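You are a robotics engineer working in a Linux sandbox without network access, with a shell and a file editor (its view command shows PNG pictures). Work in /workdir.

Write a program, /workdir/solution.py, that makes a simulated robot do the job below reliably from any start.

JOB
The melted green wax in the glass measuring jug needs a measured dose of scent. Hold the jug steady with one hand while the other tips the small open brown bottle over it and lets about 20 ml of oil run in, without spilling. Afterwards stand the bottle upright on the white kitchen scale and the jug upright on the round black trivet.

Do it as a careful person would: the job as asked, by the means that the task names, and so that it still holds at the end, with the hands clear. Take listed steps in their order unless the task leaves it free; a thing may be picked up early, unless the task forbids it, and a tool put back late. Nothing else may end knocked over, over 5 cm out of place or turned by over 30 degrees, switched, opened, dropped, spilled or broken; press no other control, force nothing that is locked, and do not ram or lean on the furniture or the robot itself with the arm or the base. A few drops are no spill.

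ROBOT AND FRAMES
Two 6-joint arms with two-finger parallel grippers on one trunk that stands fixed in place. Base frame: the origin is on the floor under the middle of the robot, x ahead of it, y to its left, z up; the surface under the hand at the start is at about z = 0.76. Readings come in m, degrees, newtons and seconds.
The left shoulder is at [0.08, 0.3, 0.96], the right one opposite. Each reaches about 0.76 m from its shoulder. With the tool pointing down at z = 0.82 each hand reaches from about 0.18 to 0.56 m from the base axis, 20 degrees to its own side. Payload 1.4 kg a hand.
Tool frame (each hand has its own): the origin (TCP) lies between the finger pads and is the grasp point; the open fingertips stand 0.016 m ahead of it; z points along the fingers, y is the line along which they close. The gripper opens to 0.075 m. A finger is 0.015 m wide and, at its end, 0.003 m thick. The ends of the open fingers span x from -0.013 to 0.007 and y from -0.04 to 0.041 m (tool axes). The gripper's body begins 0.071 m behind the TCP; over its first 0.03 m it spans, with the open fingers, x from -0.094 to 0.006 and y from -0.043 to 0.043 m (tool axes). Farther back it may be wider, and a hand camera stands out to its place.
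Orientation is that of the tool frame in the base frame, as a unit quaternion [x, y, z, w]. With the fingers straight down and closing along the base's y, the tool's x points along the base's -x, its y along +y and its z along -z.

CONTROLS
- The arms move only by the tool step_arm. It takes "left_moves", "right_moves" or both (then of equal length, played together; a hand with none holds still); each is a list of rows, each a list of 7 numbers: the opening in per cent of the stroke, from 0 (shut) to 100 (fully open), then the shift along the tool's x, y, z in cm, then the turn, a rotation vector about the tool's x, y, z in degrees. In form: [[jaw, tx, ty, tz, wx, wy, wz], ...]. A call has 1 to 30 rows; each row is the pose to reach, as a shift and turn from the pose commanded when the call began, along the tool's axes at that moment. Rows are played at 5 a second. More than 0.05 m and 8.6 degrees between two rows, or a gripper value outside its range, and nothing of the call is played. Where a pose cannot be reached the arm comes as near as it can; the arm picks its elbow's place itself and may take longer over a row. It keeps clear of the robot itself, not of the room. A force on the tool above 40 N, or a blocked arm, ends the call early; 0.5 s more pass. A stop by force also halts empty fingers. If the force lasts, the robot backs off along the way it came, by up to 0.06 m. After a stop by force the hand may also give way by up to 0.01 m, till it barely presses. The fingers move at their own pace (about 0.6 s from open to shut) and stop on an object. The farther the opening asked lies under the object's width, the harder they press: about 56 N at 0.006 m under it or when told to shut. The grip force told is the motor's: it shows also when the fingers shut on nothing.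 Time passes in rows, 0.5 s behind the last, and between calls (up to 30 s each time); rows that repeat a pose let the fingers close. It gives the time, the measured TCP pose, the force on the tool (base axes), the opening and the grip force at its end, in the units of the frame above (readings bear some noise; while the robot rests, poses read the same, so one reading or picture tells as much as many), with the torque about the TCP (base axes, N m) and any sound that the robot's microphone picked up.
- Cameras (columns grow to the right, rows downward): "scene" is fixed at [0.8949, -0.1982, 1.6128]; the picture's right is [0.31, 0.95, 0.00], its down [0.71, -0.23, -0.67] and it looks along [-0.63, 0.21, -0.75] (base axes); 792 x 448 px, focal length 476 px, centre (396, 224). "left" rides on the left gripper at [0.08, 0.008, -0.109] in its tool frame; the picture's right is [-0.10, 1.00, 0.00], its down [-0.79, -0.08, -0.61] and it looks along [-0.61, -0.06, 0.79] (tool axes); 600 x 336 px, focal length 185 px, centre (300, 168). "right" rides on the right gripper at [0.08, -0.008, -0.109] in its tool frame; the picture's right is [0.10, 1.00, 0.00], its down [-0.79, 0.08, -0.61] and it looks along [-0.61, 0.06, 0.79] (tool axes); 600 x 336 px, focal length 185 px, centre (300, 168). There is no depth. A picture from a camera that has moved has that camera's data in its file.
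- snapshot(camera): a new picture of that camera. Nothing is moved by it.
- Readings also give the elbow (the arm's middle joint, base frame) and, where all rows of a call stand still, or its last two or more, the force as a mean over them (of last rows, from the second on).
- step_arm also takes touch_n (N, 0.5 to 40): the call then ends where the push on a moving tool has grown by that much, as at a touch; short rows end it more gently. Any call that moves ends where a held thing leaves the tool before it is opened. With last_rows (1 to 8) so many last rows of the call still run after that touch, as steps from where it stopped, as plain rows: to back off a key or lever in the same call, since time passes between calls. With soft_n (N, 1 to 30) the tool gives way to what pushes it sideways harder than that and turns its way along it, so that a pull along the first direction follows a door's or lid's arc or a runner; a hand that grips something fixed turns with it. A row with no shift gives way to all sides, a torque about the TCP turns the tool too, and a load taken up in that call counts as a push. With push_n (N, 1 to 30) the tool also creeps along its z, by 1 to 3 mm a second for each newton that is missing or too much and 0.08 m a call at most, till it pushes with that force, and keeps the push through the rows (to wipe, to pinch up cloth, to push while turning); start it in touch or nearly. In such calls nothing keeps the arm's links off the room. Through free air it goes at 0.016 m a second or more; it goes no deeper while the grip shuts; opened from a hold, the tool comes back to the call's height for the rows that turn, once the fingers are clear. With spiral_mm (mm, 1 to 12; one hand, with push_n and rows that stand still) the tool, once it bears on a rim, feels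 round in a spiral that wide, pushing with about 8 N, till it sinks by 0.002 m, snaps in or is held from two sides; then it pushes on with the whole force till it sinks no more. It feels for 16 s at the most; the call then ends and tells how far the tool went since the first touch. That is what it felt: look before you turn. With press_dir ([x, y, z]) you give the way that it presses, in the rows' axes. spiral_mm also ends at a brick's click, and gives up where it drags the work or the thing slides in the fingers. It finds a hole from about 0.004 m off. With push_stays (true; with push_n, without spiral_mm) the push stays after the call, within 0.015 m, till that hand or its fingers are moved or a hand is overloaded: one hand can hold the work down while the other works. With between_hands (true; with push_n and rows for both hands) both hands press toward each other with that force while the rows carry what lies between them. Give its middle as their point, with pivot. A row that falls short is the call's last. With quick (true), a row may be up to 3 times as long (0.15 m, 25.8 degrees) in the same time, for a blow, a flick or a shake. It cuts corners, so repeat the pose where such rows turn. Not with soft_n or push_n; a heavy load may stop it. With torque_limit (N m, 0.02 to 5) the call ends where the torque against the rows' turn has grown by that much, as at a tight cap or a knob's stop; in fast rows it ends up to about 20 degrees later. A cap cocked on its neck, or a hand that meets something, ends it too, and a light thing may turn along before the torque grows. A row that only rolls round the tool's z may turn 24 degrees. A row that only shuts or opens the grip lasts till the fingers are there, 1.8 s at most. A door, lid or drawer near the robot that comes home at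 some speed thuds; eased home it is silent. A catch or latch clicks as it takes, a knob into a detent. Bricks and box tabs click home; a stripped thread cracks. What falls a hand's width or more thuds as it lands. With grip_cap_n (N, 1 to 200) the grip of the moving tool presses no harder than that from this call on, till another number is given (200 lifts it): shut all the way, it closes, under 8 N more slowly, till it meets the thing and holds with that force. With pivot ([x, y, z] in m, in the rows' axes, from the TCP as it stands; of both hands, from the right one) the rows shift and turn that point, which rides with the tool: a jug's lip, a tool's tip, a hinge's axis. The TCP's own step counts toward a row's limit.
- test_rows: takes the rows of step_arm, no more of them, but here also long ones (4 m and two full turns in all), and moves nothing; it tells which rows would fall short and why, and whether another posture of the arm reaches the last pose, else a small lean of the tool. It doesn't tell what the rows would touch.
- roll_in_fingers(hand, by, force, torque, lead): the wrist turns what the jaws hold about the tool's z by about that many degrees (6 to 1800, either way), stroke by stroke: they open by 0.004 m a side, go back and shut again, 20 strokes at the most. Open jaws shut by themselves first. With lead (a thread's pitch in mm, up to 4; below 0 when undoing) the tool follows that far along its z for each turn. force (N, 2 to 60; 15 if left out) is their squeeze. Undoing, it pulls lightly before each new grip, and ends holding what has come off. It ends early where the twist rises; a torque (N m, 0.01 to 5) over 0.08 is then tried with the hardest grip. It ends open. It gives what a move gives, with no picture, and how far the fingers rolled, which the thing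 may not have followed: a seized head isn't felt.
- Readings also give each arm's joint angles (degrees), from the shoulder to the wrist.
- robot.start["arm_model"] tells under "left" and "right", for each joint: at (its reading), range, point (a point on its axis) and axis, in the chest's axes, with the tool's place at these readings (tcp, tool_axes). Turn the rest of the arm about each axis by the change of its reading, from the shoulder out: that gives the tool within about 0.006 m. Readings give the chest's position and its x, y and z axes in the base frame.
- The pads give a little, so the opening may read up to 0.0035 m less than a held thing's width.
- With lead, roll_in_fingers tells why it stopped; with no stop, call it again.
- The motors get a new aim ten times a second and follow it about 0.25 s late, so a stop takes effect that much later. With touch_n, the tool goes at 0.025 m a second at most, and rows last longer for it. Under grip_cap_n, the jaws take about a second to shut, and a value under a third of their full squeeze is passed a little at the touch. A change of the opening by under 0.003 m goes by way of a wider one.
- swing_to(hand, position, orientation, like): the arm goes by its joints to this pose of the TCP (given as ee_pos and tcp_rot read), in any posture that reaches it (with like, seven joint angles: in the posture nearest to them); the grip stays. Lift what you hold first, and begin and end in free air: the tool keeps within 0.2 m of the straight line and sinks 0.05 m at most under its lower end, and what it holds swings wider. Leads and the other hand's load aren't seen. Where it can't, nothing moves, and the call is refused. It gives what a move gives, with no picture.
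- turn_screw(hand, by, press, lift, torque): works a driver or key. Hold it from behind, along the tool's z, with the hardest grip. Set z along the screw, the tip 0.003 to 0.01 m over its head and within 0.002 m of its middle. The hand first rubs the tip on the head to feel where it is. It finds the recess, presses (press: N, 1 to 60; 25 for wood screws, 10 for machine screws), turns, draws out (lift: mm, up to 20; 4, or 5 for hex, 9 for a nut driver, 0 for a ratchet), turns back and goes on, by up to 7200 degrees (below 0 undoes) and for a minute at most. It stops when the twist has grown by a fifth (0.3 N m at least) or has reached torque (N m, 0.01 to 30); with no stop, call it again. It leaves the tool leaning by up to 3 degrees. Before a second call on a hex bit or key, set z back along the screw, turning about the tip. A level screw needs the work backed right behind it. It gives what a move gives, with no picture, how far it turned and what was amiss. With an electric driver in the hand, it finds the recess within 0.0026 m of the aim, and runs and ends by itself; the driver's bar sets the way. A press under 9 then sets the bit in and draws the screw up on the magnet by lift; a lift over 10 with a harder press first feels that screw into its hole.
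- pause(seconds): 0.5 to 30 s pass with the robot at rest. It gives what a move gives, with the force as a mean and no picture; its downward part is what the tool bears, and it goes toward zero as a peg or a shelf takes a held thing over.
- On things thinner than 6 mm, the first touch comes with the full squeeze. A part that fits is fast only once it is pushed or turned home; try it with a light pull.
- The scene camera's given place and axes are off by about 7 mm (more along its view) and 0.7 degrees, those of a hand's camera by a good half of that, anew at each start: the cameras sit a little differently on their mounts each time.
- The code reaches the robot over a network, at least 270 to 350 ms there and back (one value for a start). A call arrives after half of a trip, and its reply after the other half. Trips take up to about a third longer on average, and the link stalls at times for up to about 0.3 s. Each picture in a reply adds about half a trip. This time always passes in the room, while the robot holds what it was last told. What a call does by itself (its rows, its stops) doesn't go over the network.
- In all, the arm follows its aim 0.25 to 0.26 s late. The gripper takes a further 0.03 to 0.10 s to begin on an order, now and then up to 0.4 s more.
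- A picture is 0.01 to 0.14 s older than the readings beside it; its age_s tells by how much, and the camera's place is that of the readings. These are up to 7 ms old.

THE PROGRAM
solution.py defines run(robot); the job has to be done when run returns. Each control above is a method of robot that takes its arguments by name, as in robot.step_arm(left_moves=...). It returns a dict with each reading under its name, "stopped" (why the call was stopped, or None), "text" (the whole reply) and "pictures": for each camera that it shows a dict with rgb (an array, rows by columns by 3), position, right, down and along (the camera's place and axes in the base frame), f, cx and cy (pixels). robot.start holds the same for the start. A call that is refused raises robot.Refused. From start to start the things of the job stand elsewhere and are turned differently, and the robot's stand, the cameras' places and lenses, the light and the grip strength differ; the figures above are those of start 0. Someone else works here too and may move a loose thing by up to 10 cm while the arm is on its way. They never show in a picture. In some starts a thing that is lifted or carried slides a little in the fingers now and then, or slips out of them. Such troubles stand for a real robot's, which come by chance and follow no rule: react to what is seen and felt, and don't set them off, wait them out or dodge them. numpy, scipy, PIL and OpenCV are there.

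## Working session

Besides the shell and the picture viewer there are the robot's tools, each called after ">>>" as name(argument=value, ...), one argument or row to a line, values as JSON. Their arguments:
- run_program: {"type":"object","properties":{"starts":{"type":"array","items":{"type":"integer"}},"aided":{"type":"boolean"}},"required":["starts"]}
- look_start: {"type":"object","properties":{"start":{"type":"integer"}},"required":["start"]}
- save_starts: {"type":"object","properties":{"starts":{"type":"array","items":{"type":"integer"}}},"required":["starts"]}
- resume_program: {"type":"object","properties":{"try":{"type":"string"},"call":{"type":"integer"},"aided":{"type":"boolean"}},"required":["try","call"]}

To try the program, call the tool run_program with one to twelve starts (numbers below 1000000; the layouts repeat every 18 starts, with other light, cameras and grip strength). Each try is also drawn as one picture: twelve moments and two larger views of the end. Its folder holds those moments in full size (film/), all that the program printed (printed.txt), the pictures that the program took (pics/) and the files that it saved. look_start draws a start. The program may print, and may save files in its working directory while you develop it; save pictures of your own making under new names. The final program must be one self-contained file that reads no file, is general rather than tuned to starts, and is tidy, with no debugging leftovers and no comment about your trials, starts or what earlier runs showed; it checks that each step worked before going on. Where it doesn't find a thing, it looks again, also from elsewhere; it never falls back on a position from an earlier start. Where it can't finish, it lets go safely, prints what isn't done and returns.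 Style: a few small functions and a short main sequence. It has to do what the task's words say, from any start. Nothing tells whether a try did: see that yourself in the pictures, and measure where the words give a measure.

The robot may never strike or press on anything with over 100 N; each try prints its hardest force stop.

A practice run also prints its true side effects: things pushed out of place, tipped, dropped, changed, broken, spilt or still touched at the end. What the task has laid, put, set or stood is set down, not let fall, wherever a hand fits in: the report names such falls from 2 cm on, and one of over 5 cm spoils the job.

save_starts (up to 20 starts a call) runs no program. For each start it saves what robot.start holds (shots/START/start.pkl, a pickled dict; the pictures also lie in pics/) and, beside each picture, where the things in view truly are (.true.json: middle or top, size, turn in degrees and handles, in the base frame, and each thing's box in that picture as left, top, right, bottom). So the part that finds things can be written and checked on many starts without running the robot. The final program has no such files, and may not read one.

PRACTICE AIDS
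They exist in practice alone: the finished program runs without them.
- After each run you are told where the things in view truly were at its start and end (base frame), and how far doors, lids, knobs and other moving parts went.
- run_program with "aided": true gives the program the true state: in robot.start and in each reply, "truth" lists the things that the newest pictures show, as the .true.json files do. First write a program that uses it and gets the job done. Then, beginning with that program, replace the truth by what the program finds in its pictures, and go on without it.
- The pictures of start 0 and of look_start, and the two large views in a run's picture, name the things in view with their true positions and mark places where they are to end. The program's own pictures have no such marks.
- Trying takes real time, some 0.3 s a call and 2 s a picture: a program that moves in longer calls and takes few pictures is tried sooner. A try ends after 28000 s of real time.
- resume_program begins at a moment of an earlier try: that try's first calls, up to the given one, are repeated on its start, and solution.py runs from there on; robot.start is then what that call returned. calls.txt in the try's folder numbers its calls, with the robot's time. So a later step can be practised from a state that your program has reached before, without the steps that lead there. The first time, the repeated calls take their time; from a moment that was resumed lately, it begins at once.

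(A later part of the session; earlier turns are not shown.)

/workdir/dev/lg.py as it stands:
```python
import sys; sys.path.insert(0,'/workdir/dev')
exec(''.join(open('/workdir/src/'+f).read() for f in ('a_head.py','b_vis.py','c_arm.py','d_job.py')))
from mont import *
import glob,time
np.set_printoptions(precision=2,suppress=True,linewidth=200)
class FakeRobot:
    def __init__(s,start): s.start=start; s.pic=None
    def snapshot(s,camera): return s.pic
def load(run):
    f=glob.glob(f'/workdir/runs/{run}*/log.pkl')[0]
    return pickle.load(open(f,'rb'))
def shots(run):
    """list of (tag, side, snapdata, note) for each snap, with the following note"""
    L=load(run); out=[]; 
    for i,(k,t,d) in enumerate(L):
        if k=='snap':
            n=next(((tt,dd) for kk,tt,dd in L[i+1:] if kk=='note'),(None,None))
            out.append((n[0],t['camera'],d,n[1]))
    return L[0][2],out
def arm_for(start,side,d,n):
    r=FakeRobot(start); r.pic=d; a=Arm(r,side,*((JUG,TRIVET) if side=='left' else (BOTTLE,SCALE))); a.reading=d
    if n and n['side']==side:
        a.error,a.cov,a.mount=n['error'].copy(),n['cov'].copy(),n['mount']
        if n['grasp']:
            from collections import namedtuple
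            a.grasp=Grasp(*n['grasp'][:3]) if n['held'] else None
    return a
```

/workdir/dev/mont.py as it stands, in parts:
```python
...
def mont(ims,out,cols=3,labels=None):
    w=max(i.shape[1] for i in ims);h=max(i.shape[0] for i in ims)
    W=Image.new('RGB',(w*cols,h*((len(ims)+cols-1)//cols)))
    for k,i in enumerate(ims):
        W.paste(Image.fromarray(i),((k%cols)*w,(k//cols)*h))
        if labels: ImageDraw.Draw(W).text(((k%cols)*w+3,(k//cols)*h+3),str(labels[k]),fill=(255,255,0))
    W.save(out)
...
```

View /tmp/m.png

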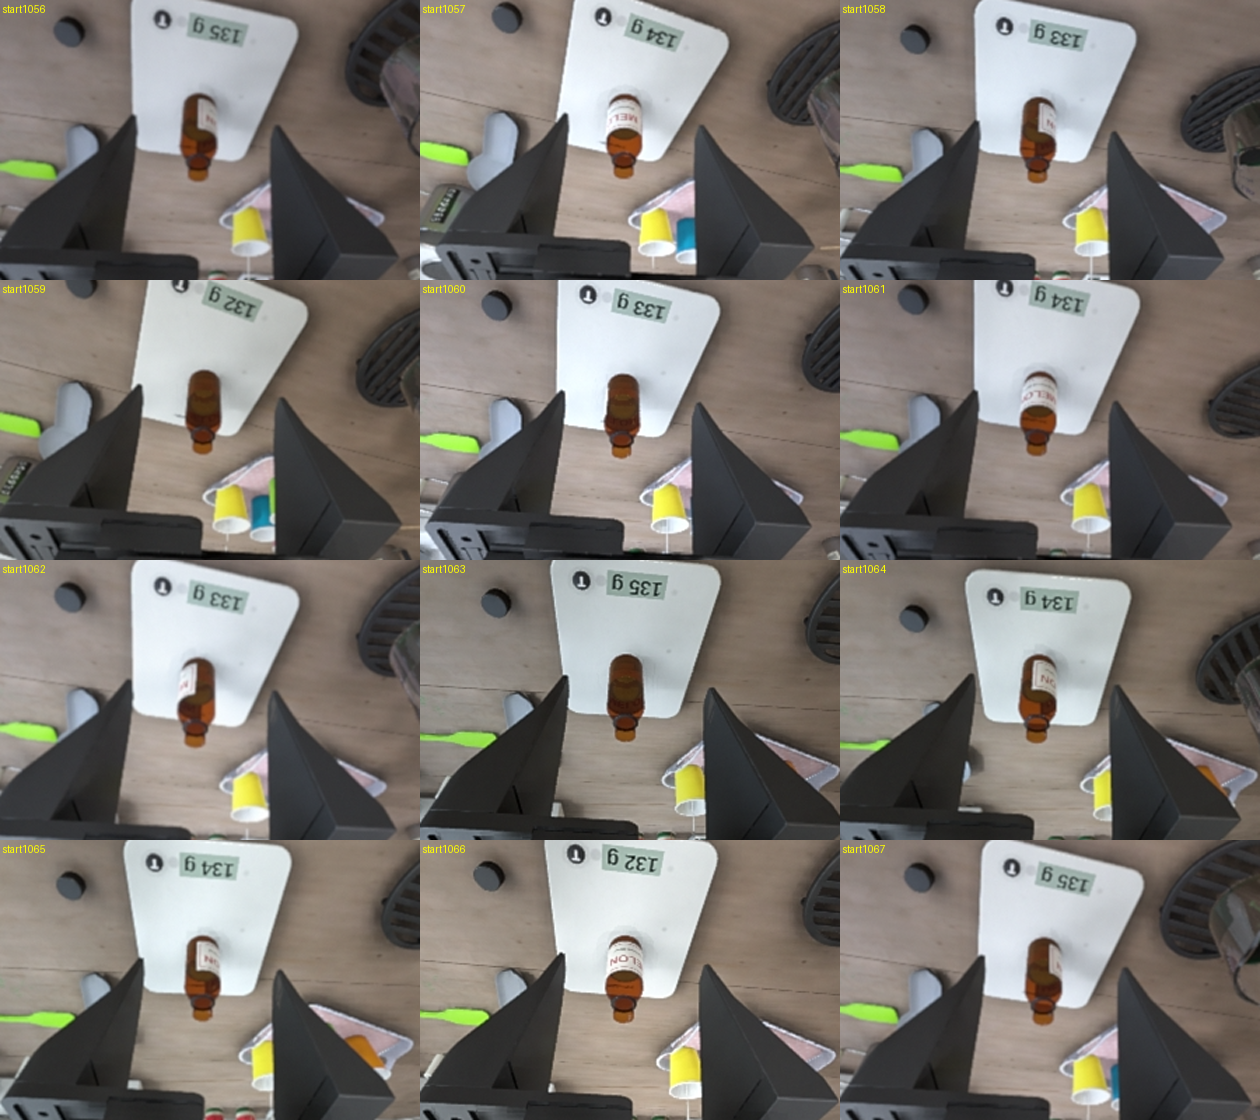

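```bash
cd /workdir; ls runs/031_start1058 runs/031_start1058/film; head -5 runs/031_start1058/calls.txt; cat dev/steps.py
```

```text
runs/031_start1058:
calls.txt
film
film.png
pics
printed.txt
solution.py

runs/031_start1058/film:
00_0s.png
01_35s.png
02_103s.png
03_134s.png
04_175s.png
05_270s.png
06_319s.png
07_353s.png
08_416s.png
09_469s.png
10_491s.png
11_523s.png
1 1.7 s step_arm
2 4.6 s step_arm
3 4.9 s snapshot
4 5.5 s snapshot
5 9.4 s step_arm
exec(open('/workdir/dev/lg.py').read())
run,t0,t1=sys.argv[1],float(sys.argv[2]),float(sys.argv[3])
for k,t,d in load(run):
    if k=='step' and t0<=d['time_s']<=t1:
        side='left' if 'left_moves' in t else 'right'; m=np.array(t[side+'_moves'])
        extra=[l for l in d['text'].split('\n') if not l.startswith(('left_','right_','time_s','chest','left joints','right joints'))]
        print(d['time_s'],side[0],len(m),m[-1],d[side+'_ee_pos'],'w',d[side+'_grip_width'],d[side+'_grasp_force'],'F',d[side+'_force'],'T',d[side+'_wrist_torque'],d['stopped'],extra)
```

View /workdir/runs/031_start1058/film.png

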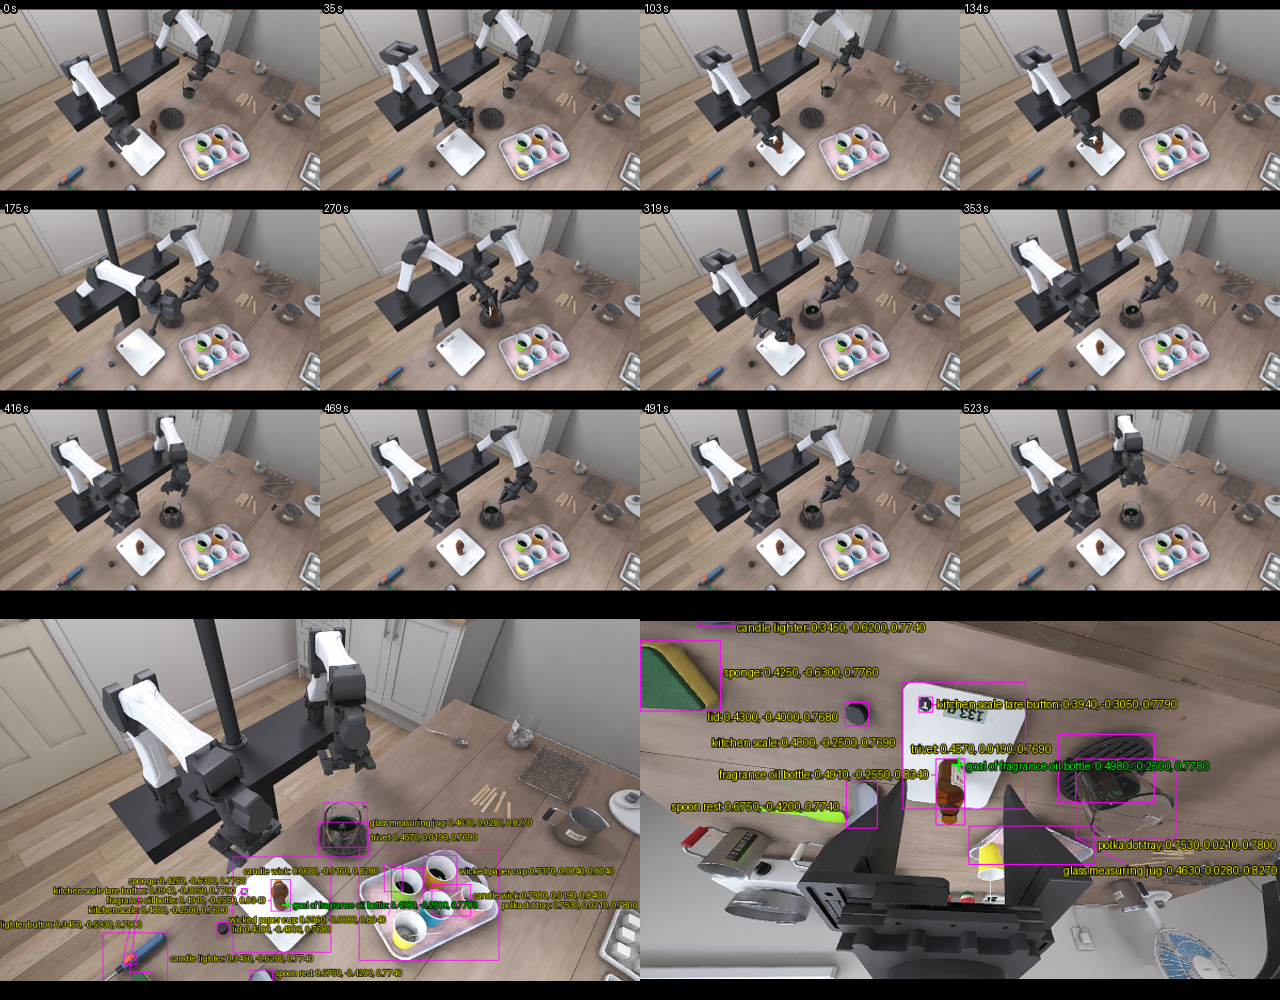

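```bash
cd /workdir && cat dev/lg.py | head -40; for s in 1058 1061 1065; do echo == $s; ls runs/031_start$s/pics | grep png | tr '\n' ' ' | fold -w 200; echo; done; cat runs/031_start1058/pics/050_*.json | head -30
```

```text
import sys; sys.path.insert(0,'/workdir/dev')
exec(''.join(open('/workdir/src/'+f).read() for f in ('a_head.py','b_vis.py','c_arm.py','d_job.py')))
from mont import *
import glob,time
np.set_printoptions(precision=2,suppress=True,linewidth=200)
class FakeRobot:
    def __init__(s,start): s.start=start; s.pic=None
    def snapshot(s,camera): return s.pic
def load(run):
    f=glob.glob(f'/workdir/runs/{run}*/log.pkl')[0]
    return pickle.load(open(f,'rb'))
def shots(run):
    """list of (tag, side, snapdata, note) for each snap, with the following note"""
    L=load(run); out=[]; 
    for i,(k,t,d) in enumerate(L):
        if k=='snap':
            n=next(((tt,dd) for kk,tt,dd in L[i+1:] if kk=='note'),(None,None))
            out.append((n[0],t['camera'],d,n[1]))
    return L[0][2],out
def arm_for(start,side,d,n):
    r=FakeRobot(start); r.pic=d; a=Arm(r,side,*((JUG,TRIVET) if side=='left' else (BOTTLE,SCALE))); a.reading=d
    if n and n['side']==side:
        a.error,a.cov,a.mount=n['error'].copy(),n['cov'].copy(),n['mount']
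        if n['grasp']:
            from collections import namedtuple
            a.grasp=Grasp(*n['grasp'][:3]) if n['held'] else None
    return a
== 1058
000_left.png 000_right.png 000_scene.png 003_right.png 004_right.png 009_right.png 011_right.png 014_right.png 016_right.png 019_scene.png 022_right.png 023_scene.png 026_right.png 027_scene.png 030_r
ight.png 031_scene.png 034_right.png 035_scene.png 038_right.png 039_scene.png 042_right.png 043_scene.png 046_right.png 047_scene.png 050_left.png 051_left.png 054_left.png 057_left.png 060_left.png 
063_left.png 065_left.png 081_left.png 084_left.png 086_left.png 089_scene.png 092_left.png 093_scene.png 096_left.png 097_scene.png 100_left.png 101_scene.png 104_left.png 105_scene.png 108_left.png 
109_scene.png 112_left.png 113_scene.png 116_left.png 117_scene.png 120_left.png 121_scene.png 124_left.png 125_scene.png 128_left.png 129_scene.png 132_left.png 133_scene.png 136_left.png 137_scene.p
ng 140_left.png 141_scene.png 143_right.png 150_right.png 152_right.png 155_right.png 157_right.png 160_right.png 163_left.png 166_left.png 169_left.png 173_left.png 176_left.png 179_left.png 182_left
.png 186_left.png 189_left.png 192_left.png 195_left.png 199_left.png 202_left.png 205_left.png 208_left.png 211_left.png 215_left.png 218_left.png 221_left.png 224_left.png 228_left.png 231_left.png 
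234_left.png 237_left.png 240_left.png 244_left.png 247_left.png 252_scene.png 255_right.png 256_scene.png 259_right.png 260_scene.png 263_right.png 264_scene.png 267_right.png 268_scene.png 271_right
.png 272_scene.png 275_right.png 276_scene.png 279_right.png 280_scene.png 283_right.png 284_scene.png 287_right.png 288_scene.png 301_right.png 302_scene.png 305_left.png 311_left.png 318_left.png 32
0_left.png 322_left.png 325_left.png 328_left.png 333_left.png 336_left.png 338_left.png 340_left.png 342_left.png 353_left.png 355_left.png 358_left.png 361_scene.png 364_left.png 365_scene.png 368_l
eft.png 369_scene.png 372_left.png 373_scene.png 376_left.png 377_scene.png 380_left.png 381_scene.png 384_left.png 385_scene.png 388_left.png 389_scene.png 390_left.png 391_scene.png 408_left.png 411
_left.png 
== 1061
000_left.png 000_right.png 000_scene.png 003_right.png 004_right.png 009_right.png 011_right.png 014_right.png 016_right.png 019_scene.png 022_right.png 023_scene.png 026_right.png 027_scene.png 030_r
ight.png 031_scene.png 034_right.png 035_scene.png 038_right.png 039_scene.png 042_right.png 043_scene.png 046_right.png 047_scene.png 050_left.png 051_left.png 054_left.png 057_left.png 061_left.png 
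063_left.png 066_left.png 080_left.png 082_left.png 085_left.png 087_scene.png 090_left.png 091_scene.png 094_left.png 095_scene.png 098_left.png 099_scene.png 102_left.png 103_scene.png 106_left.png 
107_scene.png 110_left.png 111_scene.png 114_left.png 115_scene.png 118_scene.png 122_left.png 124_left.png 127_left.png 130_left.png 144_left.png 147_left.png 149_left.png 151_scene.png 154_left.png 
155_scene.png 158_left.png 159_scene.png 162_left.png 163_scene.png 166_left.png 167_scene.png 170_left.png 171_scene.png 174_left.png 175_scene.png 178_left.png 179_scene.png 182_left.png 183_scene.p
ng 186_left.png 187_scene.png 190_left.png 191_scene.png 194_left.png 195_scene.png 197_right.png 207_right.png 209_right.png 211_right.png 214_right.png 220_right.png 222_left.png 225_left.png 228_le
ft.png 232_left.png 235_left.png 238_left.png 241_left.png 244_left.png 247_left.png 251_left.png 254_left.png 257_left.png 260_left.png 263_left.png 267_left.png 270_left.png 273_left.png 276_left.pn
g 279_left.png 282_left.png 286_left.png 289_left.png 292_left.png 297_scene.png 300_right.png 301_scene.png 304_right.png 305_scene.png 308_right.png 309_scene.png 312_right.png 313_scene.png 316_rig
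ht.png 317_scene.png 320_right.png 321_scene.png 324_right.png 325_scene.png 328_right.png 329_scene.png 332_right.png 333_scene.png 346_right.png 347_scene.png 350_left.png 351_scene.png 354_left.png
 355_scene.png 356_left.png 357_scene.png 368_left.png 
== 1065
000_left.png 000_right.png 000_scene.png 003_right.png 004_right.png 009_right.png 011_right.png 014_right.png 016_right.png 019_scene.png 022_right.png 023_scene.png 026_right.png 027_scene.png 030_r
ight.png 031_scene.png 034_right.png 035_scene.png 038_right.png 039_scene.png 042_right.png 043_scene.png 046_right.png 047_scene.png 050_left.png 051_left.png 054_left.png 057_left.png 061_left.png 
063_left.png 067_left.png 090_left.png 092_left.png 095_left.png 097_scene.png 100_left.png 101_scene.png 104_left.png 105_scene.png 108_left.png 109_scene.png 112_left.png 113_scene.png 116_left.png 
117_scene.png 120_left.png 121_scene.png 124_left.png 125_scene.png 128_left.png 129_scene.png 131_scene.png 134_scene.png 137_left.png 140_left.png 142_left.png 146_left.png 148_left.png 150_left.png
 152_scene.png 155_left.png 156_scene.png 159_left.png 160_scene.png 163_left.png 164_scene.png 167_left.png 168_scene.png 171_left.png 172_scene.png 175_left.png 176_scene.png 179_left.png 180_scene.
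png 183_left.png 184_scene.png 187_left.png 188_scene.png 191_left.png 192_scene.png 195_left.png 196_scene.png 199_left.png 200_scene.png 202_right.png 209_right.png 211_right.png 213_right.png 215_r
ight.png 219_right.png 221_left.png 224_left.png 227_left.png 230_left.png 233_left.png 237_left.png 240_left.png 243_left.png 246_left.png 249_left.png 253_left.png 256_left.png 259_left.png 262_left
.png 265_left.png 268_left.png 272_left.png 275_left.png 278_left.png 281_left.png 284_left.png 288_left.png 291_left.png 294_left.png 297_left.png 302_scene.png 305_right.png 306_scene.png 309_right.
png 310_scene.png 313_right.png 314_scene.png 317_right.png 318_scene.png 321_right.png 322_scene.png 325_right.png 326_scene.png 329_right.png 330_scene.png 333_right.png 334_scene.png 337_right.png 
338_scene.png 341_right.png 342_scene.png 354_right.png 355_scene.png 356_left.png 357_scene.png 366_left.png 369_left.png 
{"position": [0.314, 0.2502, 1.1022], "right": [0.3486, 0.9372, 0.0109], "down": [0.6852, -0.2627, 0.6794], "along": [0.6395, -0.2293, -0.7337], "f": 185.3, "cx": 300.0, "cy": 168.0, "age_s": 0.067}
```

```bash
cd /workdir && python3 - <<'E'
exec(open('/workdir/dev/lg.py').read())
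from PIL import Image
ims=[];lab=[]
for s,ns in ((1058,[140,163,192,221,247,305]),(1061,[110,114,222,292,350,356]),(1065,[124,128,199,221,297,356])):
    for n in ns:
        im=np.array(Image.open(f'runs/031_start{s}/pics/{n:03d}_left.png').convert('RGB'))
        ims.append(im[0:300,100:500]); lab.append(f'{s} {n}')
mont(ims,'/tmp/m.png',3,lab)
E
```

```text
(no output)
```

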